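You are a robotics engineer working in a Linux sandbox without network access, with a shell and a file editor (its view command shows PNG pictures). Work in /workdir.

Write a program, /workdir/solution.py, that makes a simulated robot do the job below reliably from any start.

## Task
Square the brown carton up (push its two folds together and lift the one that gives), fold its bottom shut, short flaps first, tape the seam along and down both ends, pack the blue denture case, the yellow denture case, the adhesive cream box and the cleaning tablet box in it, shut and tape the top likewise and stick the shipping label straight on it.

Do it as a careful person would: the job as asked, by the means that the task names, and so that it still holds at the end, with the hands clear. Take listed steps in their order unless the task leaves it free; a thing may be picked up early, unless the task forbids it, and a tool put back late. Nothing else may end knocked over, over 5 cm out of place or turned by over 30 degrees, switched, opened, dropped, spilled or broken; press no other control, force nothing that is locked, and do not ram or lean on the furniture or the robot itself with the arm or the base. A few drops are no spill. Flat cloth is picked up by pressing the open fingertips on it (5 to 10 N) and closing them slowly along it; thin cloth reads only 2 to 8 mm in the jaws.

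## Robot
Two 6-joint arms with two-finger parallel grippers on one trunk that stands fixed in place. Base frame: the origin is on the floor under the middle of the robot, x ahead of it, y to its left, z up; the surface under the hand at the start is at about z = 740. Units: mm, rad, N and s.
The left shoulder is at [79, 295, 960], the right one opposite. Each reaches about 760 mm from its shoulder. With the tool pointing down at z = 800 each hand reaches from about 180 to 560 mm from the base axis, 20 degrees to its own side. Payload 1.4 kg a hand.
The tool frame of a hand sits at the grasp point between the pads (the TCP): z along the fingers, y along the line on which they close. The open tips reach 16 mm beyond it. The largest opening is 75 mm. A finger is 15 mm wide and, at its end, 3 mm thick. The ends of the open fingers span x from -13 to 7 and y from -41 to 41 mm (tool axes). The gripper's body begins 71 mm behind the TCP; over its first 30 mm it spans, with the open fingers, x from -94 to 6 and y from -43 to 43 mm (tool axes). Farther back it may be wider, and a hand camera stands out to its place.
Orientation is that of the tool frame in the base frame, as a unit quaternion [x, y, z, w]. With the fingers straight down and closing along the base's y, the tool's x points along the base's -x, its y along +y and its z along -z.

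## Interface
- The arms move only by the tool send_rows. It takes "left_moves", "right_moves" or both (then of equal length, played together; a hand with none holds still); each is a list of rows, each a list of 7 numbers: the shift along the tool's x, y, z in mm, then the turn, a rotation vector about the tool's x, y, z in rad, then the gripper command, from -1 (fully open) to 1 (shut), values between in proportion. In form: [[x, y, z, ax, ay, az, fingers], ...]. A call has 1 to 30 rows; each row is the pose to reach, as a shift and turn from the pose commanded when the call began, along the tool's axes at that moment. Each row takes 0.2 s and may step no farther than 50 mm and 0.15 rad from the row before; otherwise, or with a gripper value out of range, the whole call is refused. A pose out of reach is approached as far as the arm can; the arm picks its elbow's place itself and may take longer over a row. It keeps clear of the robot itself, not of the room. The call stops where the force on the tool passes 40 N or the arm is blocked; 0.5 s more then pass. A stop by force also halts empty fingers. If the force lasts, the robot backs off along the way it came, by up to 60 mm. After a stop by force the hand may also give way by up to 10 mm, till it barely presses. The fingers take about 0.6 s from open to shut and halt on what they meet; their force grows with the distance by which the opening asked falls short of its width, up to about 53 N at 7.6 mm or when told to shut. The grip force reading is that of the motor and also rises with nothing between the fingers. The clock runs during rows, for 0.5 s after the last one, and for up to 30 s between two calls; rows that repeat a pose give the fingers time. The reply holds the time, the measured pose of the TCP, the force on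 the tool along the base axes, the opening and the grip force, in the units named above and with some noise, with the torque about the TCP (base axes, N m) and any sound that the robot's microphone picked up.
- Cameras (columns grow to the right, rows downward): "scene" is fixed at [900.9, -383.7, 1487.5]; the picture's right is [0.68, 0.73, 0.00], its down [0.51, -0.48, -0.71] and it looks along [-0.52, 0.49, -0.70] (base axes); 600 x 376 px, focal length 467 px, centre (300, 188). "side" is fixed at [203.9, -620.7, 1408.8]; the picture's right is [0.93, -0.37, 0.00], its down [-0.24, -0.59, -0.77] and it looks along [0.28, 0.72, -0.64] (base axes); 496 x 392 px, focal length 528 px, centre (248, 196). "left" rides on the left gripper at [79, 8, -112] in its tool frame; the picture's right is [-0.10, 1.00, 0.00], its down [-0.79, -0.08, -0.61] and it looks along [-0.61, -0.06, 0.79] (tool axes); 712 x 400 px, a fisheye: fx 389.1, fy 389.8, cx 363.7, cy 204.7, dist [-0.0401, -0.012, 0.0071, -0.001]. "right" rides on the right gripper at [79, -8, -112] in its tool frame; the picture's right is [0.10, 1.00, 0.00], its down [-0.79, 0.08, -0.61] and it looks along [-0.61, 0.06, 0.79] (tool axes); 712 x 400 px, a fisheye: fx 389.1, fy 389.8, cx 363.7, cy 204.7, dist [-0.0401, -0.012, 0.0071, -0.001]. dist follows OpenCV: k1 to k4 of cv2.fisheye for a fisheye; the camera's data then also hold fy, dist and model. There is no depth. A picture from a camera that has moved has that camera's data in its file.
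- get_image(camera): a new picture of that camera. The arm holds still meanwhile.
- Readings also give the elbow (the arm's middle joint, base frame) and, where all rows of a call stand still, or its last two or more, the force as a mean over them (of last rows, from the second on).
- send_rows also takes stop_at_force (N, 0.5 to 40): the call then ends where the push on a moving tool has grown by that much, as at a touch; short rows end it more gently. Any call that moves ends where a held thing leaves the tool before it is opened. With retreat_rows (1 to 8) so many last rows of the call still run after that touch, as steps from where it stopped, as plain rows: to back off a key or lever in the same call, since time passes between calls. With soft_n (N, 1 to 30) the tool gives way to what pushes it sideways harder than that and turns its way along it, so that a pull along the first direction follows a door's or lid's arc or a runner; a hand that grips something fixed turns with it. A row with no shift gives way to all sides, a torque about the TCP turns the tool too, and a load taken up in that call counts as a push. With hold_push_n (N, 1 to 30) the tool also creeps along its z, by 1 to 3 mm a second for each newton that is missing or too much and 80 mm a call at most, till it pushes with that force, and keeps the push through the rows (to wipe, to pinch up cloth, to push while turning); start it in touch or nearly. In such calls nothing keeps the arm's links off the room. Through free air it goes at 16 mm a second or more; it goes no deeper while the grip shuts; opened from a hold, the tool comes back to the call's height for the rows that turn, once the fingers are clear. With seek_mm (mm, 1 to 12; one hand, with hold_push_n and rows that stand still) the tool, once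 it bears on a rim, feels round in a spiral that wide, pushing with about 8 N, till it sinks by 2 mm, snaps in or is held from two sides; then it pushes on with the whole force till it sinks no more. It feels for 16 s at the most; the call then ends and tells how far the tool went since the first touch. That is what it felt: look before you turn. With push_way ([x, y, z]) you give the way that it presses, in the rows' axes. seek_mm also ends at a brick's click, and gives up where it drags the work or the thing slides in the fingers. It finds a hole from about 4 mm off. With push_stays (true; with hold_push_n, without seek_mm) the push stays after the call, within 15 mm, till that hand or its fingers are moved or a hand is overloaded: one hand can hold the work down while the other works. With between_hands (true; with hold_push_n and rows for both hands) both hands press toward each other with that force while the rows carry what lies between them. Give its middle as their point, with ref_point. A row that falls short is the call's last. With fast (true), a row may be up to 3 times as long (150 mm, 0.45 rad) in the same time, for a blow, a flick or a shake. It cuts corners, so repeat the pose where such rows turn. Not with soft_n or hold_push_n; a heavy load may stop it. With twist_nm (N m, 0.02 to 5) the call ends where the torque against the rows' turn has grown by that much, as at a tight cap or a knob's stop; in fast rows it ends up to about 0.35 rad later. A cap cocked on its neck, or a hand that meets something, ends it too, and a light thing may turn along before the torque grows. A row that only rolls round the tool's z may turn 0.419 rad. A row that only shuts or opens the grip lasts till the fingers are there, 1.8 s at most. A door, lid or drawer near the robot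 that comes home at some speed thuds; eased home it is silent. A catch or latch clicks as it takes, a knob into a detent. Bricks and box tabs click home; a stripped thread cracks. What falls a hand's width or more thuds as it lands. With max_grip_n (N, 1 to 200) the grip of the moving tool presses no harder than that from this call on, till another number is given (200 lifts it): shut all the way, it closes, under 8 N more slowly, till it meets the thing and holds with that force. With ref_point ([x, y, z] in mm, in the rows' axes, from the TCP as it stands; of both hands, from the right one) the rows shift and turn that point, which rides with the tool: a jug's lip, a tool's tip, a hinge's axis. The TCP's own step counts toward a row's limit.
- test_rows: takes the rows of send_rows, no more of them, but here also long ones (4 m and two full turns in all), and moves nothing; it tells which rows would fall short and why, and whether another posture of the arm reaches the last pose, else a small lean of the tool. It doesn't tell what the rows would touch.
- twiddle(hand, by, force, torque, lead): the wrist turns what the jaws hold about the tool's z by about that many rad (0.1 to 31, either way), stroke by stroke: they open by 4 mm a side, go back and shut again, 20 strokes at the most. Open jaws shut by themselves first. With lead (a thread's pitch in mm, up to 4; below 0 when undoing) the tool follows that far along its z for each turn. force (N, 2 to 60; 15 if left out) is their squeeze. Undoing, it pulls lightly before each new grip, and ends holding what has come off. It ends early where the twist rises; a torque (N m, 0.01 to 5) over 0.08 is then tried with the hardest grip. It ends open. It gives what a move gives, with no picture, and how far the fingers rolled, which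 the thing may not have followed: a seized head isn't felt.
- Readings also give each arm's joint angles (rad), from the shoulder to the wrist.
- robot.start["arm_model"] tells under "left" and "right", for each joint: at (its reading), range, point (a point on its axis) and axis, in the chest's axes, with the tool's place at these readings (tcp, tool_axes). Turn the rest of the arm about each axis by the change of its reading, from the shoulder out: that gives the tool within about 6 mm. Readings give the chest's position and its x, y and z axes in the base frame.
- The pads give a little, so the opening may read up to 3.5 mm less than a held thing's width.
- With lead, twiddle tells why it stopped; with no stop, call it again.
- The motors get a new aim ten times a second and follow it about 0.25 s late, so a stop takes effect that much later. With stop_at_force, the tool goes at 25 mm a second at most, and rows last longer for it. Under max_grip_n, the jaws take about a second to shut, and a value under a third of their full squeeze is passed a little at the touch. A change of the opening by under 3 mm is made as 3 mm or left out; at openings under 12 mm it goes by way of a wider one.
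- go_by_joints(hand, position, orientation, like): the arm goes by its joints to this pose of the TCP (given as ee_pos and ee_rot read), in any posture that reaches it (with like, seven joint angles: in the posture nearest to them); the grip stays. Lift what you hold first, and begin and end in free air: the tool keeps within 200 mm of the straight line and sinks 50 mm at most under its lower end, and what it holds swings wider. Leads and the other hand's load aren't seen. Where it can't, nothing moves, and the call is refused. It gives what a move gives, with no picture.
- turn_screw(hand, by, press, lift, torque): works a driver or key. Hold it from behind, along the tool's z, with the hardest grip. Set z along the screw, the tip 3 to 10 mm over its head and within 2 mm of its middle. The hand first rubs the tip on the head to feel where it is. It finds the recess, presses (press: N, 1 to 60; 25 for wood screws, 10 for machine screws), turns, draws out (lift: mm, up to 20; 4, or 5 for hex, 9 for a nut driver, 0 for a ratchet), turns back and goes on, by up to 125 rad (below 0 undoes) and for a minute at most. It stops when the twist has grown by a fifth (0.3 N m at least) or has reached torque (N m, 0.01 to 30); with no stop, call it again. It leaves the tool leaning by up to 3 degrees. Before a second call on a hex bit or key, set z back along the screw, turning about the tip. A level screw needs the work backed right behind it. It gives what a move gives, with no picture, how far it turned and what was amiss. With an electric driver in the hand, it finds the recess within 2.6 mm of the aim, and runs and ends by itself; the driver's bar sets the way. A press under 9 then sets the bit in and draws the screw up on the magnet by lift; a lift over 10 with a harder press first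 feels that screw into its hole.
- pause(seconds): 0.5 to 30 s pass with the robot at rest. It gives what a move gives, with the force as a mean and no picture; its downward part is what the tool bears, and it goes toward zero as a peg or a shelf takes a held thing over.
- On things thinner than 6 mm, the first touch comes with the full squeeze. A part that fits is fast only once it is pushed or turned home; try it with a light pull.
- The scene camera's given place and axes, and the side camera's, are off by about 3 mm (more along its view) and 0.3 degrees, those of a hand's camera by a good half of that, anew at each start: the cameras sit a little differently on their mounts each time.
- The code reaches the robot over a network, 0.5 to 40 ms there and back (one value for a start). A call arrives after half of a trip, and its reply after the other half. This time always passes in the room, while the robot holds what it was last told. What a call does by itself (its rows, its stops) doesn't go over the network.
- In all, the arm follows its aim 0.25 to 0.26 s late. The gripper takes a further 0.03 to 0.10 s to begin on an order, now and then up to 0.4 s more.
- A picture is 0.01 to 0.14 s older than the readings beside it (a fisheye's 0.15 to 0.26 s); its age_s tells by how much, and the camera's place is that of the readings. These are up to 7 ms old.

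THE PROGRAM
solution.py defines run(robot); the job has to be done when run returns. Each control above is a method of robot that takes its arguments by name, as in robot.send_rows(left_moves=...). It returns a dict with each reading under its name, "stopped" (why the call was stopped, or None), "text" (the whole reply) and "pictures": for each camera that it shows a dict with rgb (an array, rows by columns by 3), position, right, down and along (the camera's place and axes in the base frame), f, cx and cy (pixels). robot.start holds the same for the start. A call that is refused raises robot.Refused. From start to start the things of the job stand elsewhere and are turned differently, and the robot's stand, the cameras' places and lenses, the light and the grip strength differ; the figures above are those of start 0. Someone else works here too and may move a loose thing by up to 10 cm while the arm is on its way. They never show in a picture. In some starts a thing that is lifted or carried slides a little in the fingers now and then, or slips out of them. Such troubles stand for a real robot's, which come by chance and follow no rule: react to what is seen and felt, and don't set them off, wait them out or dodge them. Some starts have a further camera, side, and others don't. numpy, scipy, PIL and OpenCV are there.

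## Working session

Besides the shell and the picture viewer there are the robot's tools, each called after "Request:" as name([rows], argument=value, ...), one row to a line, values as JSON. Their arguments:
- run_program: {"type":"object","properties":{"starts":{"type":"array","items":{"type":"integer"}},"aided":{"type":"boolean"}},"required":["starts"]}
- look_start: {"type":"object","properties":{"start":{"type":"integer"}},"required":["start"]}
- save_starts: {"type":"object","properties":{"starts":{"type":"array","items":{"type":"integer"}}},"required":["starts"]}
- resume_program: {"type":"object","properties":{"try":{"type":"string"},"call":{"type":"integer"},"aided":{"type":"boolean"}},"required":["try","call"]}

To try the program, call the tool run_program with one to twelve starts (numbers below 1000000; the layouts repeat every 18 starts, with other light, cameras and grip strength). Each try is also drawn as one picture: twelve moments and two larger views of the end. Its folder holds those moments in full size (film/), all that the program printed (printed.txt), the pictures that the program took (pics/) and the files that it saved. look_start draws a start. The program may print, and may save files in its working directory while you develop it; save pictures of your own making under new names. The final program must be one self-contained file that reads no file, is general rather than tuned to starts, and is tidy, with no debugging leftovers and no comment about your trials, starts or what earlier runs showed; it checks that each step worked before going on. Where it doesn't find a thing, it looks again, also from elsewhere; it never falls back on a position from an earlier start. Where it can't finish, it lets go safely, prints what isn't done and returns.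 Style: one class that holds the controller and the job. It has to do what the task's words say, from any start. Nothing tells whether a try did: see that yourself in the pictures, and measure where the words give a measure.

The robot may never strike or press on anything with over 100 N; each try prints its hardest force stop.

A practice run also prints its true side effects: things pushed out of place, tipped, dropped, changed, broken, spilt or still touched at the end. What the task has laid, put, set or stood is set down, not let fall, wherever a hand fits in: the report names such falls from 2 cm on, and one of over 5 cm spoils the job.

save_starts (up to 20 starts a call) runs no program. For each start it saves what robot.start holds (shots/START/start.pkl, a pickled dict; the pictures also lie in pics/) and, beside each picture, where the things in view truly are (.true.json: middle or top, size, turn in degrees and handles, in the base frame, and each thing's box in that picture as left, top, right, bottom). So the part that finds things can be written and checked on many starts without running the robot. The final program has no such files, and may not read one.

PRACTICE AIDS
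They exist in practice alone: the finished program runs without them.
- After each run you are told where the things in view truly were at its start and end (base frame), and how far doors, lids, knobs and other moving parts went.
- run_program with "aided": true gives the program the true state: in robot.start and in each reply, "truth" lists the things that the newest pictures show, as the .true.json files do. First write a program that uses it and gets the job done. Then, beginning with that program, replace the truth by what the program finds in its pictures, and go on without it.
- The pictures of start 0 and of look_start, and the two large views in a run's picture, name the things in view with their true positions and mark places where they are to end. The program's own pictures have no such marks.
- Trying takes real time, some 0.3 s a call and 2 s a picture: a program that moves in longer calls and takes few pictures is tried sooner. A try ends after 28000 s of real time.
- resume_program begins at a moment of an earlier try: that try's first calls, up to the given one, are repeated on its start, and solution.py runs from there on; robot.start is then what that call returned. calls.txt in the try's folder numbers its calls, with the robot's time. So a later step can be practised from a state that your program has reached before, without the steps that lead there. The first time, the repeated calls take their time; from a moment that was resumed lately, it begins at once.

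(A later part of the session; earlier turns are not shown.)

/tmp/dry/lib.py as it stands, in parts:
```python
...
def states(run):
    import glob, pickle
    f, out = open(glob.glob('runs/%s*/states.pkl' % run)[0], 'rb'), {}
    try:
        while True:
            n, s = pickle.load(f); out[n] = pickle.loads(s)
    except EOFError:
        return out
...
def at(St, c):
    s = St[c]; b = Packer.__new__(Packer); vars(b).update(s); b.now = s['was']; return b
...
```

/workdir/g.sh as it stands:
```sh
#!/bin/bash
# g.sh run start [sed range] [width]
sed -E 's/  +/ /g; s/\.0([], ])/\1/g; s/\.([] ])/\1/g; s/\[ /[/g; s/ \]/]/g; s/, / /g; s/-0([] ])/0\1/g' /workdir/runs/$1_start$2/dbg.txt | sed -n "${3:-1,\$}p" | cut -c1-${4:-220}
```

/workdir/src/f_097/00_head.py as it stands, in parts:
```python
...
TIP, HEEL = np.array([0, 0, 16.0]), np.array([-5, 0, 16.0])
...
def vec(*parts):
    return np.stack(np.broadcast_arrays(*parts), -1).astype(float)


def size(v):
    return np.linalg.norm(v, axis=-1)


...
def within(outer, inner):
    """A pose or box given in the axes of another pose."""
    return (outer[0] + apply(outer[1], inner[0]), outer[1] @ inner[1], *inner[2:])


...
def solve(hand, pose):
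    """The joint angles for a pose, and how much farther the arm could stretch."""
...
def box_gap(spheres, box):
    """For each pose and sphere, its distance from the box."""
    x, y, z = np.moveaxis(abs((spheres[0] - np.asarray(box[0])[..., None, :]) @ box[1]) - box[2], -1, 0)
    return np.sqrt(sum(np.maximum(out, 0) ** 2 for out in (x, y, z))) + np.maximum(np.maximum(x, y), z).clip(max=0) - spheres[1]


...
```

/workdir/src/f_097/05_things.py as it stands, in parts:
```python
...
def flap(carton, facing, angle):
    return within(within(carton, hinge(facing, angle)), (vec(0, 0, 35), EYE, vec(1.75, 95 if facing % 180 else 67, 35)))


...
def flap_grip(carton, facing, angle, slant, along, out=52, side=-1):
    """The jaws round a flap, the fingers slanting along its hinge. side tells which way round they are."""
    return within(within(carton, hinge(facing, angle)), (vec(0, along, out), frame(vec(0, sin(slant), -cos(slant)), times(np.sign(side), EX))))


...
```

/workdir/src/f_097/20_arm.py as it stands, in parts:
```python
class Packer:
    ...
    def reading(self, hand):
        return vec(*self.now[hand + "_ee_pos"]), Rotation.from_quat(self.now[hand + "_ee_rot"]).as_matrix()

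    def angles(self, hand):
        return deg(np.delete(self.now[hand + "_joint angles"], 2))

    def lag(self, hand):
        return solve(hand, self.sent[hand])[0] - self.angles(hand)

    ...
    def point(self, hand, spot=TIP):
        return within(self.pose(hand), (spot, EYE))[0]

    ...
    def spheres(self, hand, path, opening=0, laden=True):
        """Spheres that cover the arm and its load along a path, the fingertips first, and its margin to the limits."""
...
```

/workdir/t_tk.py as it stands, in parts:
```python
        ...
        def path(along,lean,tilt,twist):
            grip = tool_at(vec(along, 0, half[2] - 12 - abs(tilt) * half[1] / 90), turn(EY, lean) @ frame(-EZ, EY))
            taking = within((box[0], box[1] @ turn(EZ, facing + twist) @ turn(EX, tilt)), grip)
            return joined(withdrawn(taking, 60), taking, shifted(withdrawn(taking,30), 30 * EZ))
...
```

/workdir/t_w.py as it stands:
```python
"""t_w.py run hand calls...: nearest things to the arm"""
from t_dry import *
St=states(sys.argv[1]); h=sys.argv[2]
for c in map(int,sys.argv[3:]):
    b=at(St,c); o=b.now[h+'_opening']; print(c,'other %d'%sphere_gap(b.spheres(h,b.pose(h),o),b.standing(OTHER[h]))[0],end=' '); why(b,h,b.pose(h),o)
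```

```bash
cd /workdir && cat c.sh; for s in 210 149 150 154 155 158 160 161 164 165 175; do echo "== $s"; grep -A12 " outside " runs/097_start$s/dbg.txt | grep -E "push (-1[0-9]|-?[0-9]|1[0-9]|2[0-9]|3[0-9]) " | grep tf | cut -c1-150; done
```

```text
#!/bin/bash
# c.sh run start from to : dbg lines between two call numbers, short
./g.sh $1 $2 '1,$' 400 | awk -v a=$3 -v b=$4 '{ if (match($0, /^(rip[0-9]+ )*(STAGE |TEXT | seen | held |BLOCKED )?[0-9]+ /)) { s = substr($0, RSTART, RLENGTH); gsub(/rip[0-9]+ |[A-Za-z ]/, "", s); n = s + 0 } if (n >= a && n <= b) print }' | sed -E 's/ [a-zA-Z]+[fw]=(90|89)//g; s/ t90//; s/rip[0-9]+/r/g' | cut -c1-${5:-190}
== 210
396 push 24 bbf=48 btf=1 Fbf=31 lbf=86 lw=88 rbf=87 [354.0, 212.0, 902.0] -153 t90 |l [  1.  48. 101.] e [ 1. -2.  2.] 1 F [ 0. -5. -3.] |r [-59. -32.
397 push 36 bbf=44 btf=1 Fbf=39 lbf=87 lw=88 rbf=87 [354.0, 212.0, 901.0] -153 t90 |l [ 2. 41. 95.] e [2. 1. 2.] 1 F [ 0. -5. -5.] |r [-58. -35.  83.]
859 push -12 btf=60 Ftf=-5 ltf=87 lw=89 rbf=89 rtf=87 [  2. -70.   0.] t90 |l [  0.  85. 100.] e [0. 0. 0.] 0 F [ 0. -3.  0.] |r [-48. -29.  72.] e [0
860 push 0 btf=60 Ftf=-4 ltf=87 lw=89 rbf=89 rtf=87 [  0. -76.   0.] t92 |l [  0.  74. 102.] e [0. 1. 0.] 0 F [ 0. -7. -1.] |r [-48. -35.  75.] e [ 0.
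861 push 11 btf=60 Ftf=-4 ltf=87 lw=89 rbf=89 rtf=87 [  0. -79.  -1.] t95 |l [  1.  66. 100.] e [ 1.  4. -1.] 1 F [ 0. -7. -1.] |r [-47. -41.  75.] e 
862 push 23 btf=59 Ftf=-2 ltf=87 lw=89 rbf=89 rtf=87 [  0. -77.  -2.] t99 |l [ 0. 62. 92.] e [ 0. 11. -7.] 3 F [ 0. -9. -2.] |r [-47. -44.  78.] e [ 2
863 push 36 btf=57 ltf=87 lw=89 rbf=89 rtf=87 [  0. -76.  -2.] t101 |l [ 3. 58. 87.] e [ 3. 18. -7.] 4 F [  0. -13.  -5.] |r [-47. -49.  80.] e [  1. 
890 push -17 btf=56 ltf=87 lw=89 rbf=89 rtf=87 [387.0, 225.0, 748.0] 20 t90 |l [ 2. 92. 96.] e [-2.  3. -3.] 1 F [ 0. -1. -1.] |r [-43. -18.  76.] e [
891 push -5 btf=57 ltf=87 lw=89 rbf=89 rtf=87 [390.0, 220.0, 749.0] 18 t90 |l [ 2. 83. 99.] e [-1.  5. -3.] 1 F [ 0. -3. -1.] |r [-45. -21.  76.] e [-
892 push 5 btf=57 ltf=87 lw=89 rbf=89 rtf=87 [391.0, 217.0, 751.0] 17 t92 |l [  5.  72. 103.] e [1. 5. 0.] 1 F [ 0. -8. -2.] |r [-44. -27.  79.] e [0.
893 push 16 btf=56 ltf=87 lw=89 rbf=89 rtf=87 [392.0, 215.0, 754.0] 16 t95 |l [  6.  63. 105.] e [2. 6. 5.] 1 F [ 0. -9. -5.] |r [-44. -33.  81.] e [ 
894 push 28 btf=45 Ftf=25 ltf=86 lw=89 rbf=89 rtf=86 [392.0, 212.0, 749.0] 16 t90 |l [ 8. 50. 98.] e [4. 3. 1.] 1 F [ 0. -7. -3.] |r [-44. -34.  87.] 
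895 push 39 btf=43 Ftf=37 ltf=86 lw=89 rbf=89 rtf=86 [392.0, 212.0, 749.0] 16 t90 |l [ 7. 40. 93.] e [4. 2. 1.] 1 F [-1. -6. -4.] |r [-44. -35.  88.] 
== 149
777 push -10 btf=60 Ftf=-5 ltf=87 lw=89 rbf=89 rtf=87 [  2. -66.  -1.] t90 |l [ 3. 85. 99.] e [ 3.  3. -2.] 0 F [-1. -3. -1.] |r [-59. -28.  71.] e [0
778 push 1 btf=58 Ftf=19 ltf=87 lw=89 rbf=89 rtf=87 [  3. -63.  -1.] t90 |l [  1.  61. 108.] e [  1. -10.   6.] 3 F [ 0. -3.  0.] |r [-58. -25.  74.] 
779 push 13 btf=53 Ftf=26 ltf=86 lw=89 rbf=89 rtf=87 [  3. -63.  -1.] t90 |l [  0.  54. 105.] e [ 0. -7.  4.] 2 F [ 0. -4. -2.] |r [-58. -27.  77.] e 
780 push 25 btf=49 Ftf=34 ltf=86 lw=89 rbf=89 rtf=86 [  2. -62.  -1.] t90 |l [ -1.  46. 100.] e [-1. -4.  2.] 1 F [ 0. -4. -4.] |r [-59. -30.  79.] e 
== 150
732 push -11 bbf=89 btf=60 Fbf=89 Ftf=-4 ltf=86 lw=88 rbf=89 rtf=88 [ -0. -69.   0.] t90 |l [  3.  83. 100.] e [3. 0. 0.] 1 F [-1. -2.  0.] |r [-59. -
733 push 0 bbf=89 btf=58 Fbf=89 Ftf=18 ltf=86 lw=88 rbf=89 rtf=88 [ -0. -66.   0.] t90 |l [ -1.  61. 110.] e [ -1. -11.   8.] 3 F [ 0. -4.  0.] |r [-5
734 push 12 bbf=89 btf=53 Fbf=89 Ftf=25 ltf=86 lw=88 rbf=89 rtf=87 [ -0. -66.   0.] t90 |l [ -2.  53. 106.] e [-2. -8.  5.] 2 F [ 0. -4. -2.] |r [-59.
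735 push 24 bbf=89 btf=48 Fbf=89 Ftf=34 ltf=86 lw=88 rbf=89 rtf=87 [  0. -65.   0.] t90 |l [ -1.  45. 102.] e [-1. -5.  4.] 2 F [ 0. -4. -5.] |r [-59.
736 push 36 bbf=89 btf=44 Fbf=89 Ftf=45 ltf=87 lw=88 rbf=89 rtf=87 [  0. -65.   0.] t90 |l [-1. 36. 94.] e [-1. -4.  1.] 1 F [ 1. -2. -5.] |r [-59. -3
== 154
288 push 1 bbf=57 btf=-1 Fbf=19 lbf=86 lw=87 rbf=88 [398.0, 57.0, 901.0] -164 t90 |l [  0.  68. 103.] e [ 0. -3.  1.] 1 F [ 0. -4.  2.] |r [-59. -20. 
291 push 37 bbf=44 btf=2 Fbf=42 lbf=87 lw=88 rbf=87 [398.0, 51.0, 901.0] -164 t90 |l [-1. 42. 92.] e [-1.  2. -1.] 1 F [ 0. -5. -2.] |r [-60. -33.  82
745 push -14 bbf=90 btf=60 Ftf=-5 ltf=87 lw=90 rbf=89 rtf=87 [  0. -71.  -1.] t90 |l [  0.  83. 101.] e [ 0. -4.  1.] 1 F [ 0. -1.  0.] |r [-58. -29. 
746 push -2 bbf=90 btf=60 Ftf=12 ltf=87 lw=90 rbf=89 rtf=87 [  0. -71.  -1.] t90 |l [  3.  64. 108.] e [  3. -12.   6.] 3 F [ 0. -3.  0.] |r [-57. -28
747 push 9 bbf=90 btf=55 Ftf=21 ltf=87 lw=90 rbf=89 rtf=87 [  0. -71.  -1.] t90 |l [  3.  54. 105.] e [ 3. -9.  4.] 2 F [ 0. -4. -2.] |r [-57. -31.  7
748 push 22 bbf=90 btf=50 Ftf=27 ltf=86 lw=90 rbf=89 rtf=86 [  0. -71.  -1.] t90 |l [ 2. 50. 99.] e [ 1. -3.  0.] 1 F [-1. -5. -4.] |r [-57. -34.  79.
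749 push 34 bbf=90 btf=44 Ftf=38 ltf=86 lw=90 rbf=89 rtf=86 [ -0. -70.  -1.] t90 |l [ 2. 40. 93.] e [ 1. -1. -1.] 1 F [-1. -4. -5.] |r [-57. -36.  82.
== 155
286 push 0 bbf=58 btf=-1 Fbf=18 lbf=86 lw=87 rbf=88 [418.0, 79.0, 901.0] -160 t90 |l [  5.  66. 109.] e [ 5. -7.  7.] 2 F [ 0. -4.  0.] |r [-58. -23. 
287 push 12 bbf=53 btf=-1 Fbf=27 lbf=87 lw=88 rbf=88 [416.0, 79.0, 901.0] -160 t90 |l [  0.  57. 104.] e [ 0. -5.  3.] 1 F [ 0. -4. -2.] |r [-59. -24.
288 push 24 bbf=48 btf=-1 Fbf=38 lbf=87 lw=88 rbf=87 [416.0, 79.0, 901.0] -160 t90 |l [ 1. 47. 99.] e [ 1. -3.  1.] 1 F [ 0. -4. -3.] |r [-59. -27.  8
289 push 36 bbf=43 btf=-1 Fbf=49 lbf=87 lw=88 rbf=87 [415.0, 79.0, 901.0] -160 t90 |l [ 0. 39. 90.] e [ 0. -1. -3.] 1 F [ 0. -3. -3.] |r [-59. -29.  8
860 push -9 bbf=90 btf=60 lbf=89 ltf=87 lw=89 rbf=89 rtf=87 [ -0. -70.  -1.] t90 |l [-2. 82. 99.] e [-2.  0. -1.] 0 F [ 0. -2.  2.] |r [-60. -28.  72.
861 push 2 bbf=90 btf=57 Ftf=22 lbf=89 ltf=87 lw=89 rbf=89 rtf=87 [ -0. -67.  -1.] t90 |l [  4.  57. 112.] e [  4. -14.  10.] 4 F [ 0. -4.  0.] |r [-5
862 push 14 bbf=90 btf=53 Ftf=30 lbf=89 ltf=87 lw=89 rbf=89 rtf=87 [ -0. -67.  -1.] t90 |l [  5.  48. 108.] e [  5. -12.   7.] 3 F [ 0. -4. -3.] |r [-
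863 push 26 bbf=90 btf=48 Ftf=40 lbf=89 ltf=86 lw=89 rbf=89 rtf=86 [  0. -66.  -1.] t90 |l [  5.  39. 101.] e [  5. -10.   3.] 3 F [-1. -3. -3.] |r [-
864 push 37 bbf=90 btf=44 Ftf=49 lbf=89 ltf=86 lw=89 rbf=89 rtf=86 [  1. -65.  -1.] t90 |l [ 4. 30. 93.] e [ 4. -9.  1.] 2 F [-1. -2. -4.] |r [-59. -3
== 158
772 push -12 bbf=90 btf=59 Ftf=-4 lbf=89 ltf=87 lw=89 rbf=89 rtf=87 [  1. -69.  -1.] t90 |l [ 1. 84. 99.] e [ 1.  0. -1.] 1 F [ 0. -2.  0.] |r [-56. -
773 push 0 bbf=90 btf=58 Ftf=16 lbf=89 ltf=87 lw=89 rbf=89 rtf=87 [  2. -67.  -1.] t90 |l [  3.  65. 109.] e [ 3. -8.  7.] 2 F [ 0. -4.  0.] |r [-56. 
774 push 12 bbf=90 btf=54 Ftf=24 lbf=89 ltf=87 lw=89 rbf=89 rtf=87 [  2. -67.  -1.] t90 |l [  4.  56. 106.] e [ 4. -5.  4.] 1 F [ 0. -5. -2.] |r [-56.
775 push 24 bbf=90 btf=48 Ftf=32 lbf=89 ltf=86 lw=89 rbf=89 rtf=86 [  1. -66.  -1.] t90 |l [  3.  48. 101.] e [ 3. -2.  3.] 1 F [-1. -4. -4.] |r [-56.
776 push 36 bbf=90 btf=44 Ftf=42 lbf=89 ltf=86 lw=89 rbf=89 rtf=86 [  1. -66.  -1.] t90 |l [ 3. 40. 96.] e [ 3. -1.  3.] 1 F [-1. -4. -5.] |r [-56. -3
== 160
289 push -6 bbf=63 btf=2 Fbf=-2 lbf=86 lw=87 rbf=88 [396.0, 20.0, 900.0] -160 t89 |l [  2.  58. 118.] e [  2. -21.  17.] 6 F [ -2.  -8. -14.] |r [-66.
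290 push 5 bbf=58 btf=-2 Fbf=49 lbf=88 lw=87 rbf=88 [387.0, 46.0, 901.0] -155 t90 |l [-2. 27. 97.] e [ -3. -41.  -5.] 8 F [-1. -4. -7.] |r [-61. -27. 
292 push 28 bbf=47 Fbf=76 Ftf=4 lbf=89 lw=87 rbf=88 [382.0, 54.0, 901.0] -153 t90 |l [-3. 22. 69.] e [ -3. -25. -29.] 3 F [-1. -2. -2.] |r [-60. -25. 
293 push 39 bbf=44 Fbf=82 Ftf=3 lbf=89 lw=87 rbf=88 [383.0, 54.0, 901.0] -153 t90 |l [-3. 19. 63.] e [ -3. -19. -28.] 2 F [-1. -2. -3.] |r [-60. -27. 
714 push -10 btf=61 Ftf=-4 ltf=86 lw=88 rbf=89 rtf=88 [  4. -67.  -1.] t91 |l [  4.  83. 100.] e [ 1.  0. -1.] 0 F [ 0. -2.  1.] |r [-59. -29.  71.] e
715 push 1 btf=58 Ftf=15 ltf=86 lw=88 rbf=89 rtf=88 [  3. -67.  -1.] t91 |l [  5.  64. 103.] e [ 2. -7.  1.] 2 F [ 0. -3.  3.] |r [-59. -29.  74.] e [
716 push 13 btf=54 Ftf=23 ltf=86 lw=88 rbf=89 rtf=88 [  3. -67.  -1.] t91 |l [  5.  56. 102.] e [ 3. -4.  1.] 2 F [ 0. -4.  0.] |r [-59. -31.  76.] e 
717 push 25 btf=49 Ftf=31 ltf=86 lw=88 rbf=89 rtf=88 [  3. -67.  -1.] t91 |l [ 5. 49. 99.] e [3. 0. 1.] 1 F [-1. -5. -3.] |r [-59. -33.  80.] e [1. 2.
718 push 37 btf=44 Ftf=42 ltf=87 lw=88 rbf=89 rtf=87 [  3. -67.  -1.] t91 |l [ 5. 40. 92.] e [ 2.  1. -1.] 1 F [-1. -4. -4.] |r [-59. -36.  82.] e [1.
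== 161
760 push -12 bbf=89 btf=60 Fbf=89 Ftf=-6 ltf=87 lw=89 rbf=89 rtf=88 [  0. -67.  -1.] t90 |l [ 1. 90. 98.] e [-1.  5. -2.] 1 F [ 0. -3. -1.] |r [-57. -
761 push 0 bbf=89 btf=60 Fbf=89 Ftf=-5 ltf=87 lw=89 rbf=89 rtf=88 [ -0. -71.  -1.] t92 |l [  4.  80. 103.] e [2. 7. 1.] 1 F [ 0. -8. -4.] |r [-56. -34
762 push 11 bbf=89 btf=59 Fbf=89 Ftf=-3 ltf=87 lw=89 rbf=89 rtf=87 [ -3. -76.  -1.] t94 |l [  4.  68. 109.] e [3. 6. 8.] 1 F [ 0. -9. -6.] |r [-58. -4
763 push 24 bbf=89 btf=49 Fbf=89 Ftf=20 ltf=86 lw=89 rbf=89 rtf=87 [ -4. -73.  -1.] t90 |l [ 2. 55. 96.] e [ 0.  4. -3.] 1 F [ 0. -6. -3.] |r [-58. -3
764 push 36 bbf=89 btf=44 Fbf=89 Ftf=31 ltf=85 lw=89 rbf=89 rtf=86 [ -4. -73.  -1.] t91 |l [ 1. 46. 92.] e [-1.  6. -2.] 2 F [ 0. -6. -4.] |r [-59. -4
== 164
744 push -10 bbf=89 btf=60 Fbf=89 Ftf=-3 lbf=89 ltf=87 lw=89 rtf=87 [  0. -71.  -1.] t90 |l [ 0. 85. 97.] e [ 0.  2. -3.] 1 F [ 0. -2.  1.] |r [-59. -
745 push 1 bbf=89 btf=58 Fbf=89 Ftf=19 lbf=89 ltf=87 lw=89 rtf=87 [  0. -71.  -1.] t90 |l [  5.  56. 115.] e [  5. -16.  13.] 4 F [ 0. -3.  0.] |r [-5
746 push 13 bbf=89 btf=54 Fbf=89 Ftf=28 lbf=89 ltf=87 lw=89 rtf=87 [  0. -71.  -1.] t90 |l [  5.  46. 111.] e [  5. -14.  10.] 4 F [-1. -3. -3.] |r [-
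747 push 25 bbf=89 btf=48 Fbf=89 Ftf=37 lbf=89 ltf=86 lw=89 rtf=86 [  1. -70.  -1.] t90 |l [  6.  37. 105.] e [  6. -12.   7.] 3 F [-1. -2. -4.] |r [-
748 push 37 bbf=89 btf=44 Fbf=89 Ftf=47 lbf=89 ltf=86 lw=89 rtf=86 [  1. -69.  -1.] t90 |l [ 5. 29. 97.] e [  5. -11.   4.] 2 F [-1. -1. -5.] |r [-58.
== 165
984 push -10 bbf=90 btf=60 Ftf=-4 lbf=89 ltf=87 lw=89 rbf=89 rtf=87 [  2. -66.  -1.] t90 |l [ 0. 86. 97.] e [ 0.  3. -4.] 1 F [0. 0. 4.] |r [-59. -27.
985 push 1 bbf=90 btf=58 Ftf=19 lbf=89 ltf=87 lw=89 rbf=89 rtf=87 [  1. -62.  -1.] t90 |l [  9.  62. 113.] e [  9. -10.  10.] 3 F [ 0. -4.  1.] |r [-5
986 push 13 bbf=90 btf=53 Ftf=26 lbf=89 ltf=86 lw=89 rbf=89 rtf=87 [  1. -62.  -1.] t90 |l [  8.  51. 111.] e [ 8. -9. 10.] 3 F [-1. -4. -2.] |r [-59.
987 push 25 bbf=90 btf=48 Ftf=36 lbf=89 ltf=86 lw=89 rbf=89 rtf=86 [  1. -62.  -1.] t90 |l [  8.  42. 105.] e [ 8. -8.  7.] 3 F [-2. -2. -3.] |r [-59.
988 push 37 bbf=90 btf=44 Ftf=45 lbf=89 ltf=86 lw=89 rbf=89 rtf=86 [  2. -62.  -1.] t90 |l [ 7. 33. 98.] e [ 7. -6.  5.] 2 F [-2. -3. -6.] |r [-58. -3
== 175
879 push -9 btf=60 Ftf=-1 ltf=87 lw=89 rbf=89 rtf=87 [ -6. -65.  -1.] t90 |l [  2.  83. 100.] e [ 2.  2. -1.] 0 F [ 0. -1.  3.] |r [-59. -28.  73.] e 
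880 push 2 btf=57 Ftf=23 ltf=87 lw=89 rbf=89 rtf=87 [ -3. -56.  -1.] t90 |l [  3.  62. 110.] e [ 3. -9.  8.] 2 F [ 0. -4.  2.] |r [-57. -21.  75.] e [
881 push 14 btf=52 Ftf=32 ltf=86 lw=89 rbf=89 rtf=87 [ -3. -55.   0.] t90 |l [  3.  54. 105.] e [ 3. -5.  4.] 2 F [-1. -4.  0.] |r [-58. -23.  78.] e 
882 push 26 btf=47 Ftf=42 ltf=86 lw=89 rbf=89 rtf=86 [ -3. -54.   0.] t90 |l [ 3. 46. 98.] e [ 3. -3.  0.] 1 F [-1. -3. -2.] |r [-58. -24.  81.] e [ 2
883 push 38 btf=43 Ftf=50 ltf=86 lw=89 rbf=89 rtf=86 [ -3. -54.   0.] t90 |l [ 3. 39. 92.] e [ 3.  0. -1.] 1 F [-1. -3. -3.] |r [-58. -27.  83.] e [ 2
```

```bash
cd /workdir && cat t_dry.py | head -60; grep -h "^long" runs/097_start*/dbg.txt | tr '\n' ';'; cat > /tmp/a.py <<'E'
import sys; sys.path.insert(0,'/workdir')
from t_dry import *
St=states('097_start192'); b=at(St,843)
c=b.at['carton']
for slant,where in ((72,-68),(74,-60),(75,-75),(70,-75),(60,-75),(60,-60),(50,-60),(45,-50),(30,-40)):
    out=[]
    for r,l in ((60,-15),(60,-4),(58,0),(52,15),(47,25),(43,35),(43,50),(43,70)):
        s=b.spheres('right',flap_grip(c,-90,r,slant,where),4)
        g=box_gap(s,flap(c,90,l))[0]; out.append('%d(%d)'%(g.min(),g.argmin()))
    print(slant,where,*out)
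E
python3 /tmp/a.py
```

```text
"""Plans the whole job on true layouts, with an ideal robot and perfect sight."""
from lib import *
import time
def ideal(s):
    b = layout(s); r = b.robot
    b.spot = lambda name, v: b.put(name, b.at[name]) or True; b.look = lambda *a: [{'clear nearby': 0}] * 2; r.text = 'heard: rip'; b.noted = lambda *a: setattr(b, 'calls', 0)
    b.spot_carton = lambda v: True; b.fit = lambda name, model, guess, *a: (vec(*guess), 0.6); b.show = b.lab = b.peek = lambda *a: None
    def square():
        flat = flat_under(*b.at['carton'][0][:2], heading(-b.at['carton'][1][:, 2])); _, place, slide, _ = b.plan_squaring(flat); b.shear = 0
        b.put_carton(lying(within(place, (-slide * EY, EYE)), 90))
    b.square = square; tape = b.tape; b.tape = lambda: tape() + 10
    for n in GOODS: S.EVER[n] = dict(centre=np.zeros(3), tilt=0)
    b.point = lambda hand, spot=TIP: within(b.goal[hand], (spot, EYE))[0]; b.behind = lambda h: 0; b.correct = lambda h: None; b.press = lambda *a: None
    return b
def dry(s, first=1, last=11):
    b = ideal(s)
    for k in range(first, min(last, 10)):
        pickle.dump({k: v for k, v in vars(b).items() if not callable(v)}, open('/workdir/dry/%d_%d.pkl' % (s, k), 'wb'))
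        S.FIRST, S.LAST = k, k + 1 + (k == 9 and last > 10); b.work()
    return b
def moment(s, k):
    b = ideal(s); vars(b).update(pickle.load(open('/workdir/dry/%d_%d.pkl' % (s, k), 'rb'))); return b
def why(b, hand, path, opening, without=(), extra={}):
    sp = b.spheres(hand, path, opening); q = motor_angles(hand, rows(path), b.error[hand])[0]
    out = {'margin': (sp[2].min(), q[sp[2].argmin()].round()), 'table': ((sp[0][..., 2] - sp[1]).min() - TABLE, '')}
    for n, bs in {**b.things, 'trunk': TRUNK, **extra}.items():
        if bs and n not in without:
            g = np.array([box_gap(sp, x) for x in bs]); k = np.unravel_index(g.argmin(), g.shape); out[n] = (g.min(), 'box %d row %d sph %d' % (k[0], k[-2], k[-1]))
    print(hand, *['%s %.1f %s;' % (n[:8], *v) for n, v in sorted(out.items(), key=lambda t: t[1][0])[:5]])
if __name__ == '__main__':
    for s in map(int, sys.argv[1:]):
        t = time.time(); print('start', s); b = dry(s); print(round(time.time() - t), 's real', round(b.robot.t), 's sim')
long [ 73.2 -74.7 -29.4   1.5  19.8] 14.7;long [ 69.3 -74.2 -27.3   4.   22.7] 13.7;long [ 75.  -75.  -30.4   0.3  17.7] 14.5;long [ 71.8 -75.  -31.6   1.1  17.2] 13.7;long [ 73.4 -74.7 -29.1   1.3  19.7] 14.5;long [ 71.6 -73.4 -40.5   1.    9.4] 13.2;long [ 75.  -75.  -31.5   0.4  17.7] 15.2;long [ 72.5 -75.  -26.    1.8  23.2] 14.3;long [ 70.7 -75.  -27.8   2.8  22.4] 14.2;long [ 71.9 -72.9 -37.5   1.3  10.9] 12.7;long [ 75.  -74.9 -19.9   2.5  28.4] 14.0;long [ 71.  -75.  -30.7   1.2  17.9] 13.1;long [ 70.1 -75.  -27.7   3.4  23.1] 14.0;long [ 69.4 -72.1 -33.9   3.8  15.9] 12.6;long [ 73.8 -75.  -30.    1.   19.3] 14.9;long [ 70.5 -75.  -30.5   2.   18. ] 13.4;long [ 75.  -75.  -32.8   0.1  17.1] 15.4;long [ 75.  -51.9 -28.6   0.3  25.3] -2.6;long [ 69.5 -74.8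 -28.    3.6  22. ] 14.0;long [ 75.  -74.9 -32.1   0.4  17.2] 15.2;long [ 73.3 -74.9 -26.4   1.5  22.4] 14.2;long [ 74.8 -72.9 -31.4   1.1  17. ] 14.1;long [ 72.1 -67.9 -36.3   3.7  12.5] 11.4;long [ 73.6 -59.9 -28.5   4.   16.8] 4.5;long [ 75.  -73.5 -31.6   0.6  17.4] 14.3;long [ 74.  -63.5 -34.8   3.3  17.6] 9.6;long [ 75.  -59.4 -22.4   1.7  36. ] 4.5;72 -68 4(24) -4(24) -4(24) 3(24) 6(20) 4(20) 9(20) 14(22)
74 -60 4(24) -6(24) -8(24) 0(24) 5(20) 3(20) 7(20) 10(22)
75 -75 13(24) 7(24) 7(24) 10(24) 12(20) 10(20) 13(20) 20(22)
70 -75 5(24) -1(24) -1(24) 6(24) 7(20) 7(20) 11(20) 19(22)
60 -75 -6(28) -12(24) -12(24) 6(24) 0(20) 4(20) 12(20) 17(22)
60 -60 -11(28) -12(24) -12(24) -1(31) -1(31) 4(20) 4(22) 11(22)
50 -60 -9(28) -13(24) -12(24) -12(31) -2(31) 5(20) 2(22) 15(22)
45 -50 -9(28) -19(35) -16(35) -9(31) 0(20) -5(34) 2(22) 17(22)
30 -40 -13(28) -17(35) -12(35) -6(31) -12(34) -2(34) 3(22) 20(18)
```

```bash
cd /workdir && cat > /tmp/a.py <<'E'
import sys; sys.path.insert(0,'/workdir')
from t_dry import *
St=states('097_start192')
for k in (379,380,381,382,385,387,388,389):
    b=at(St,k); c=b.at['carton']
    print(k,'q',b.angles('right').round(),'sent',solve('right',b.sent['right'])[0].round(),round(solve('right',b.sent['right'])[1]),'heel',((b.point('right',HEEL)-c[0])@c[1]).round(), 'L',b.angles('left').round(), b.lag('left').round(1))
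E
python3 /tmp/a.py; sed -n 379,383p runs/097_start192/calls.txt | cut -c1-600; python3 t_w.py 097_start192 left 387 388
```

```text
379 q [ 50.  68.  27.  63.  59. 115.] sent [ 48.  71.  31.  68.  69. 115.] 6 heel [18. 23. 53.] L [-11. -37. 146. -23.  13.  12.] [-0.5  0.5 -0.5  2.  -0.1  0.7]
380 q [ 50.  72.  15.  74.  62. 115.] sent [ 40.  60.  28.  76.  56. 103.] 4 heel [10. 14. 44.] L [-11. -37. 146. -23.  13.  12.] [-0.4  0.5 -0.6  2.1 -0.1  0.7]
381 q [ 50.  71.  16.  72.  61. 115.] sent [ 49.  73.  15.  74.  62. 115.] 0 heel [14. 13. 57.] L [-11. -37. 146. -23.  13.  12.] [-0.4  0.5 -0.6  2.1 -0.1  0.7]
382 q [ 50.  70.  18.  72.  61. 115.] sent [ 49.  73.  15.  74.  62. 115.] 0 heel [13. 13. 55.] L [-12. -34. 145. -24.  12.  13.] [-0.6  1.1  0.5  0.1 -0.2  2.3]
385 q [ 49.  70.  18.  70.  62. 116.] sent [ 49.  73.  15.  74.  62. 115.] 0 heel [20. 11. 56.] L [-14. -24. 141. -34.   8.  23.] [-1.1  1.3  0.6  0.2  2.5 -2.2]
387 q [ 49.  70.  19.  70.  62. 120.] sent [ 49.  73.  15.  74.  62. 115.] 0 heel [24.  9. 54.] L [-15. -17. 138. -40.   5.  29.] [-1.9  1.7  0.3 -0.9  5.7 -5.6]
388 q [ 49.  70.  19.  70.  62. 121.] sent [ 49.  73.  15.  74.  62. 115.] 0 heel [27.  7. 55.] L [-15. -15. 137. -43.   4.  32.] [-2.4  2.1 -0.1 -1.2  7.7 -7.3]
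389 q [ 49.  70.  19.  70.  62. 122.] sent [ 49.  73.  15.  74.  62. 115.] 0 heel [27.  7. 55.] L [-16. -10. 133. -43.   1.  39.] [-2.7  2.1 -0.4 -0.7  8.  -4.5]
379 567.4 s send_rows
380 568.7 s send_rows
381 569.5 s go_by_joints
382 570.2 s send_rows
383 570.9 s send_rows
387 other -21 left carton 0.9 box 3 row 0 sph 58; margin 3.0 [-15. -17. 138. -40.   5.  29.]; trunk 53.7 box 2 row 0 sph 64; wall 145.1 box 0 row 0 sph 63; lever 151.9 box 0 row 0 sph 64;
388 other -23 left carton 1.6 box 3 row 0 sph 57; margin 1.7 [-15. -15. 137. -43.   4.  32.]; trunk 55.7 box 2 row 0 sph 64; wall 150.6 box 0 row 0 sph 63; lever 156.1 box 0 row 0 sph 64;
```

```bash
cd /workdir && cat > /tmp/a.py <<'E'
import sys; sys.path.insert(0,'/workdir')
from t_dry import *
for run,ks in (('097_start210',(114,115,118,150,153,185,188,189,190,191)),('097_start192',range(112,124))):
  St=states(run)
  for k in ks:
    b=at(St,k)
    q=solve('left',b.sent['left'])[0]; cam=within(b.sent['left'],(vec(86,0,-126),EYE))[0]; cam0=within(b.reading('left'),(vec(86,0,-126),EYE))[0]
    print(k,'q',b.angles('left').round(),'sent',q.round(),'cam',cam.round(),round(size(cam[:2]-(60,300))),'read',cam0.round(),round(size(cam0[:2]-(60,300))), b.push['left'][0].round())
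E
python3 /tmp/a.py; grep -h "^squaring" runs/097_start*/dbg.txt
```

```text
114 q [-62.  31. 127.  27.  61. -25.] sent [-62.  32. 127.  25.  62. -25.] cam [116. 469. 849.] 178 read [118. 469. 858.] 179 [-0. -0. -4.]
115 q [-62.  31. 127.  28.  61. -25.] sent [-61.  31. 128.  34.  55. -23.] cam [118. 441. 873.] 153 read [118. 468. 860.] 177 [ 3. -7. -1.]
118 q [-55.  39. 114.  42.  53. -25.] sent [-55.  39. 114.  43.  53. -26.] cam [160. 476. 870.] 202 read [158. 475. 871.] 201 [ 4. -9. -1.]
150 q [-58.  32. 127.  28.  59. -22.] sent [-57.  32. 128.  34.  53. -21.] cam [129. 430. 874.] 147 read [131. 456. 859.] 172 [ 2. -7. -1.]
153 q [-49.  44. 106.  49.  54. -26.] sent [-49.  45. 106.  49.  54. -27.] cam [190. 483. 870.] 225 read [188. 484. 872.] 224 [ 3. -9. -1.]
185 q [-58.  31. 127.  23.  57. -19.] sent [-57.  32. 128.  30.  51. -18.] cam [139. 432. 867.] 154 read [143. 459. 853.] 179 [ 2. -7. -1.]
188 q [-51.  42. 107.  40.  58. -26.] sent [-49.  43. 108.  44.  52. -25.] cam [192. 479. 864.] 223 read [187. 502. 859.] 239 [ 3. -9. -1.]
189 q [-51.  42. 107.  40.  58. -26.] sent [-49.  43. 108.  44.  52. -25.] cam [192. 479. 864.] 223 read [187. 502. 859.] 239 [ 3. -9. -1.]
190 q [-51.  42. 107.  40.  58. -27.] sent [-48.  43. 109.  48.  48. -24.] cam [192. 465. 873.] 211 read [188. 503. 858.] 240 [  4. -14.  -1.]
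191 q [-51.  42. 107.  40.  58. -26.] sent [-48.  44. 109.  49.  47. -23.] cam [192. 459. 877.] 207 read [188. 502. 858.] 239 [  5. -15.  -1.]
112 q [-62.  33. 123.  30.  59. -25.] sent [-62.  35. 124.  27.  60. -26.] cam [121. 475. 846.] 185 read [122. 475. 857.] 186 [-0. -0. -4.]
113 q [-62.  33. 123.  31.  58. -25.] sent [-61.  34. 125.  36.  53. -24.] cam [123. 447. 871.] 160 read [122. 472. 859.] 183 [ 3. -7. -1.]
114 q [-58.  40. 111.  41.  61. -29.] sent [-56.  42. 111.  46.  53. -28.] cam [156. 483. 869.] 207 read [149. 506. 864.] 225 [ 4. -9. -1.]
115 q [-58.  40. 111.  41.  61. -29.] sent [-56.  42. 111.  46.  53. -28.] cam [156. 483. 869.] 207 read [149. 506. 864.] 225 [ 4. -9. -1.]
116 q [-58.  40. 111.  41.  61. -29.] sent [-55.  42. 112.  50.  50. -26.] cam [157. 469. 878.] 195 read [149. 506. 865.] 225 [  6. -13.  -1.]
117 q [-58.  40. 110.  42.  61. -29.] sent [-56.  42. 112.  47.  52. -27.] cam [156. 479. 871.] 203 read [150. 508. 864.] 226 [  4. -10.  -1.]
118 q [-58.  41. 110.  42.  61. -29.] sent [-57.  41. 111.  43.  56. -29.] cam [155. 496. 862.] 217 read [150. 509. 865.] 227 [ 2. -5. -1.]
119 q [-58.  41. 110.  42.  61. -29.] sent [-57.  41. 110.  41.  57. -29.] cam [155. 504. 858.] 224 read [149. 510. 864.] 228 [ 1. -3. -1.]
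120 q [-59.  40. 109.  41.  61. -30.] sent [-59.  38. 109.  41.  60. -30.] cam [151. 520. 871.] 238 read [149. 520. 866.] 238 [0. 0. 0.]
121 q [-58.  38. 110.  38.  61. -30.] sent [-58.  37. 111.  40.  58. -29.] cam [156. 511. 872.] 231 read [153. 522. 866.] 241 [0. 0. 0.]
122 q [-57.  38. 112.  38.  58. -28.] sent [-56.  37. 113.  40.  54. -27.] cam [162. 490. 871.] 216 read [159. 506. 864.] 228 [0. 0. 0.]
123 q [-54.  38. 114.  38.  55. -26.] sent [-53.  37. 115.  40.  51. -25.] cam [168. 472. 871.] 203 read [166. 488. 862.] 216 [0. 0. 0.]
squaring [ -9.1   0.   -1.3 127.3  25.1 -23.5  19.5  20.2] 8.5
squaring [  8.4  21.9  -3.7 103.6   9.4 -27.9  20.1  19.9] 9.9
squaring [  0.    0.    0.   67.2  10.4 -30.1  19.8  20.3] 19.3
squaring [ -8.5   0.   -7.5 109.9  20.1 -22.   20.   20.1] 8.3
squaring [  3.3   0.    0.2 109.9   9.8 -22.   20.1  20. ] 14.3
squaring [-21.6   0.   -0.  126.7  14.4 -26.1  20.4  20. ] 11.5
squaring [  0.5   0.   -0.1  89.8   9.9 -22.   20.2  19.9] 9.8
squaring [  6.5  21.4  -3.5  35.2  10.5 -30.    6.3  20.1] 1.9
squaring [ 20.   10.2   0.1 111.   10.4 -29.9  13.1  20.1] 6.0
squaring [ 18.6  12.5  -0.   88.7  10.2 -29.9  19.   14. ] 1.4
squaring [ -0.    0.   -0.1  88.9  10.8 -29.7  20.3  20. ] 19.5
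squaring [ -1.1  21.3  -7.4 166.7   9.1 -30.   31.8  21.5] -20.6
squaring [ -1.3  23.6  -7.3 165.5   9.8 -27.4  32.5  21. ] -21.7
squaring [ -5.9  29.2 -13.2 141.2   8.  -30.   37.6  20. ] -29.2
squaring [  6.4  19.1 -13.1 143.1  12.3 -29.6  37.   19.7] -24.7
squaring [ 15.3   0.    0.  172.9   6.9 -22.   34.7  20. ] -8.6
```

```bash
cd /workdir && cat dry.sh ds.sh; ls dry/*.txt | head -30; ./c.sh 097 165 85 126 170; ./c.sh 097 165 322 345 170
```

```text
#!/bin/bash
# dry.sh first last layouts... : plans offline in a copy, output in dry/N.txt
cd /workdir; rm -rf /tmp/dry; mkdir -p /tmp/dry; cp solution.py lib.py fake.py t_dry.py bench.pkl /tmp/dry; ln -s /workdir/shots /tmp/dry/shots; cd /tmp/dry
a=$1; b=$2; shift; shift
echo $@ | tr ' ' '\n' | OMP_NUM_THREADS=1 OPENBLAS_NUM_THREADS=1 xargs -P ${P:-2} -I{} sh -c "nice python3 -c 'from t_dry import *; dry({}, $a, $b)' > /workdir/dry/{}.txt 2>&1"
#!/bin/bash
cd /workdir; for n in ${@:-$(seq 0 17)}; do echo -n "$n: "; python3 - $n <<'P'
import sys,re
out=[]; L=open('dry/%s.txt'%sys.argv[1]).read().split('\n'); h=[]; pair=[]
for l in L:
    w=l.split()
    if not w or w[:2]==['label','at']: continue
    if w[0]=='hoist': h.append(float(w[-1]))
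    elif w[0]=='pair':
        pair.append(float(w[-1]))
        if len(pair)%4==0 and min(pair[-2:])<4: out.append('pair%d:%d'%(len(pair)//4,min(pair[-2:])))
    elif w[0]=='set': out.append('C%s%d'%(w[-2][0],float(w[-1])))
    elif w[0] in('squaring','station','long','second','pinch','label','rub') and float(w[-1])<5: out.append(w[0]+':'+w[-1])
    elif w[0]=='plan': out.append(w[1][:2]+w[-2][0].upper()+':%d'%float(w[-1]))
    elif w[0]=='fetch': out.append('f%s:%d'%(w[1][0].upper(),float(w[-1])))
    elif w[0]=='travel': out.append('T%s%s'%(w[1][0],w[2])+re.sub(r'\.? +',',',l[l.index('['):]))
    elif 'TROUBLE' in l or 'Error' in l: out.append('!'+' '.join(w[4:] if 'TROUBLE' in l else w))
print('hoist:%d'%max(h+[-20]),*out, '' if 'return gun' in ' '.join(L) else 'UNFINISHED')
P
done
dry/0.txt
dry/1.txt
dry/10.txt
dry/11.txt
dry/12.txt
dry/13.txt
dry/14.txt
dry/15.txt
dry/16.txt
dry/17.txt
dry/2.txt
dry/3.txt
dry/4.txt
dry/5.txt
dry/6.txt
dry/7.txt
dry/8.txt
dry/9.txt
dry/time.txt
 seen 91 label q94 [3.3 -4.3 -0.2]
 seen 91 gun q97 [2.6 -1.1 1.1]
 seen 91 blue d q99 [2.3 -2.7 -1.4]
 seen 91 yellow q98 [2.3 -2.4 -0.7]
 seen 91 cleani q86 [2.6 -5.2 -0.6]
 seen 91 adhesi q99 [1 -3.7 0.2]
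 seen 91 carton q100 [364 148 746] -76 err [2 -2 0] [0 0 0] shear -88 +0 flaps [0 0 0 0] [0 0 0 0]
STAGE 91 141s the carton doesn't come square
squaring [20 10.2 0.1 111 10.4 -29.9 13.1 20.1] 6.0
 seen 98 carton q95 [364 149 746] -76 err [3 -3 0] [0 0 0] shear -88 +0 flaps [0 0 0 0] [0 0 0 0]
own [1.5 5.2] [0.1 14]
raised 0.1 3 [-0.9 -0.1 0.1] [2.4 0 3]
113 2 8 N gap 259.3 lw=2 [306 187 816] -74 t1 |l [4 138 10] e [-8 -22 7] 5 F [0 -1 1] |r [14 -121 24] e [0 41 10] 8 F [0 1 0]
114 2 10 N gap 243.9 lw=2 [307 180 817] -73 t2 |l [3 133 13] e [-17 -32 10] 8 F [0 -1 1] |r [19 -110 34] e [-1 55 21] 11 F [0 1 0]
115 14 10 N gap 241.3 lw=2 [307 180 817] -73 t2 |l [2 133 13] e [-18 -32 10] 8 F [0 -1 1] |r [15 -105 54] e [-5 56 12] 11 F [0 0 0]
116 50 6 N gap 249 lw=2 [306 182 814] -74 t0 |l [10 142 10] e [-10 -23 7] 6 F [0 -1 -1] |r [14 -83 115] e [-6 32 0] 5 F [0 0 1]
 seen 124 carton q96 [366 127 746] -73 err [1 -3 0] [0 0 0] shear -88 +0 flaps [0 0 0 0] [0 0 0 0]
STAGE 124 188s the carton doesn't come square
squaring [18.6 12.5 0 88.7 10.2 -29.9 19 14] 1.4
322 push 0 bbf=58 Fbf=2 lbf=86 lw=88 rbf=88 [337 83 901] -146 |l [6 55 120] e [5 -19 18] 6 F [0 -3 0] |r [-58 -15 74] e [1 14 1] 3 F [0 5 -3]
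323 push 11 bbf=51 lbf=85 lw=88 rbf=88 [320 108 901] -140 |l [5 44 110] e [5 -18 8] 5 F [1 1 0] |r [-55 5 77] e [4 37 1] 8 F [0 1 -3]
324 push 23 bbf=45 Fbf=3 lbf=84 lw=87 rbf=88 [319 108 901] -140 |l [5 42 100] e [5 -9 1] 2 F [0 -2 -3] |r [-58 5 81] e [2 40 1] 9 F [1 1 -3]
325 push 35 bbf=40 Fbf=9 lbf=84 lw=87 rbf=88 [319 108 901] -140 |l [5 35 97] e [4 -6 4] 2 F [-1 -3 -5] |r [-56 0 84] e [4 38 1] 8 F [-1 1 -2]
326 push 48 bbf=40 Fbf=14 lbf=84 lw=88 rbf=87 [320 106 901] -141 |l [4 28 95] e [4 -4 9] 2 F [-1 -2 -7] |r [-57 -1 83] e [3 37 0] 8 F [-1 0 -2]
327 push 60 bbf=40 btf=1 Fbf=16 lbf=84 lw=88 rbf=87 [321 105 901] -141 |l [3 25 93] e [3 0 16] 3 F [-2 -3 -9] |r [-56 -4 84] e [4 33 1] 8 F [-3 -1 -1]
328 push 72 bbf=40 btf=2 Fbf=19 lbf=84 lw=88 rbf=87 [321 105 901] -141 |l [1 24 88] e [1 5 21] 4 F [-2 -2 -10] |r [-56 -4 84] e [4 33 1] 8 F [-4 -2 -1]
329 push 84 bbf=39 btf=2 Fbf=22 lbf=84 lw=88 rbf=87 [321 104 901] -141 |l [-2 24 85] e [-2 7 29] 4 F [-2 -3 -11] |r [-55 -5 84] e [4 33 1] 8 F [-6 -3 0]
330 push 97 bbf=39 btf=3 Fbf=24 lbf=85 lw=88 rbf=87 [322 103 901] -141 |l [-2 22 85] e [-2 6 41] 5 F [-2 -4 -12] |r [-55 -6 84] e [5 31 1] 8 F [-7 -4 1]
TEXT 332 stopped in row 5 (right hand): the held thing left the tool; the commanded pose is now the measured one
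335 both bbf=19 Fbf=66 lw=87 rbf=87 [314 115 901] -130 |l [-7 18 60] e [0 0 0] 0 F [0 0 -1] |r [-60 -21 147] e [-1 2 -1] 0 F [2 0 -1]
 seen 343 carton q90 [317 112 858] 53 err [1 -3 1] [0 0 0] shear -2.2 +0 flaps [88 35 88 26] [-7 7 1 -2]
STAGE 343 515s the long flaps don't stay folded
STAGE 343 515s long flaps
station [392.5 87.2 25.7 1.5] 57.1
 [29.5 33.2 29.8 35]
long [75 -51.9 -28.6 0.3 25.3] -2.6
second [-0.1 -0.1 0.1 -65.3 -11.7 -28.7] 16.9
watch left [390 20.8 -35.8 100.8] -4.8
```

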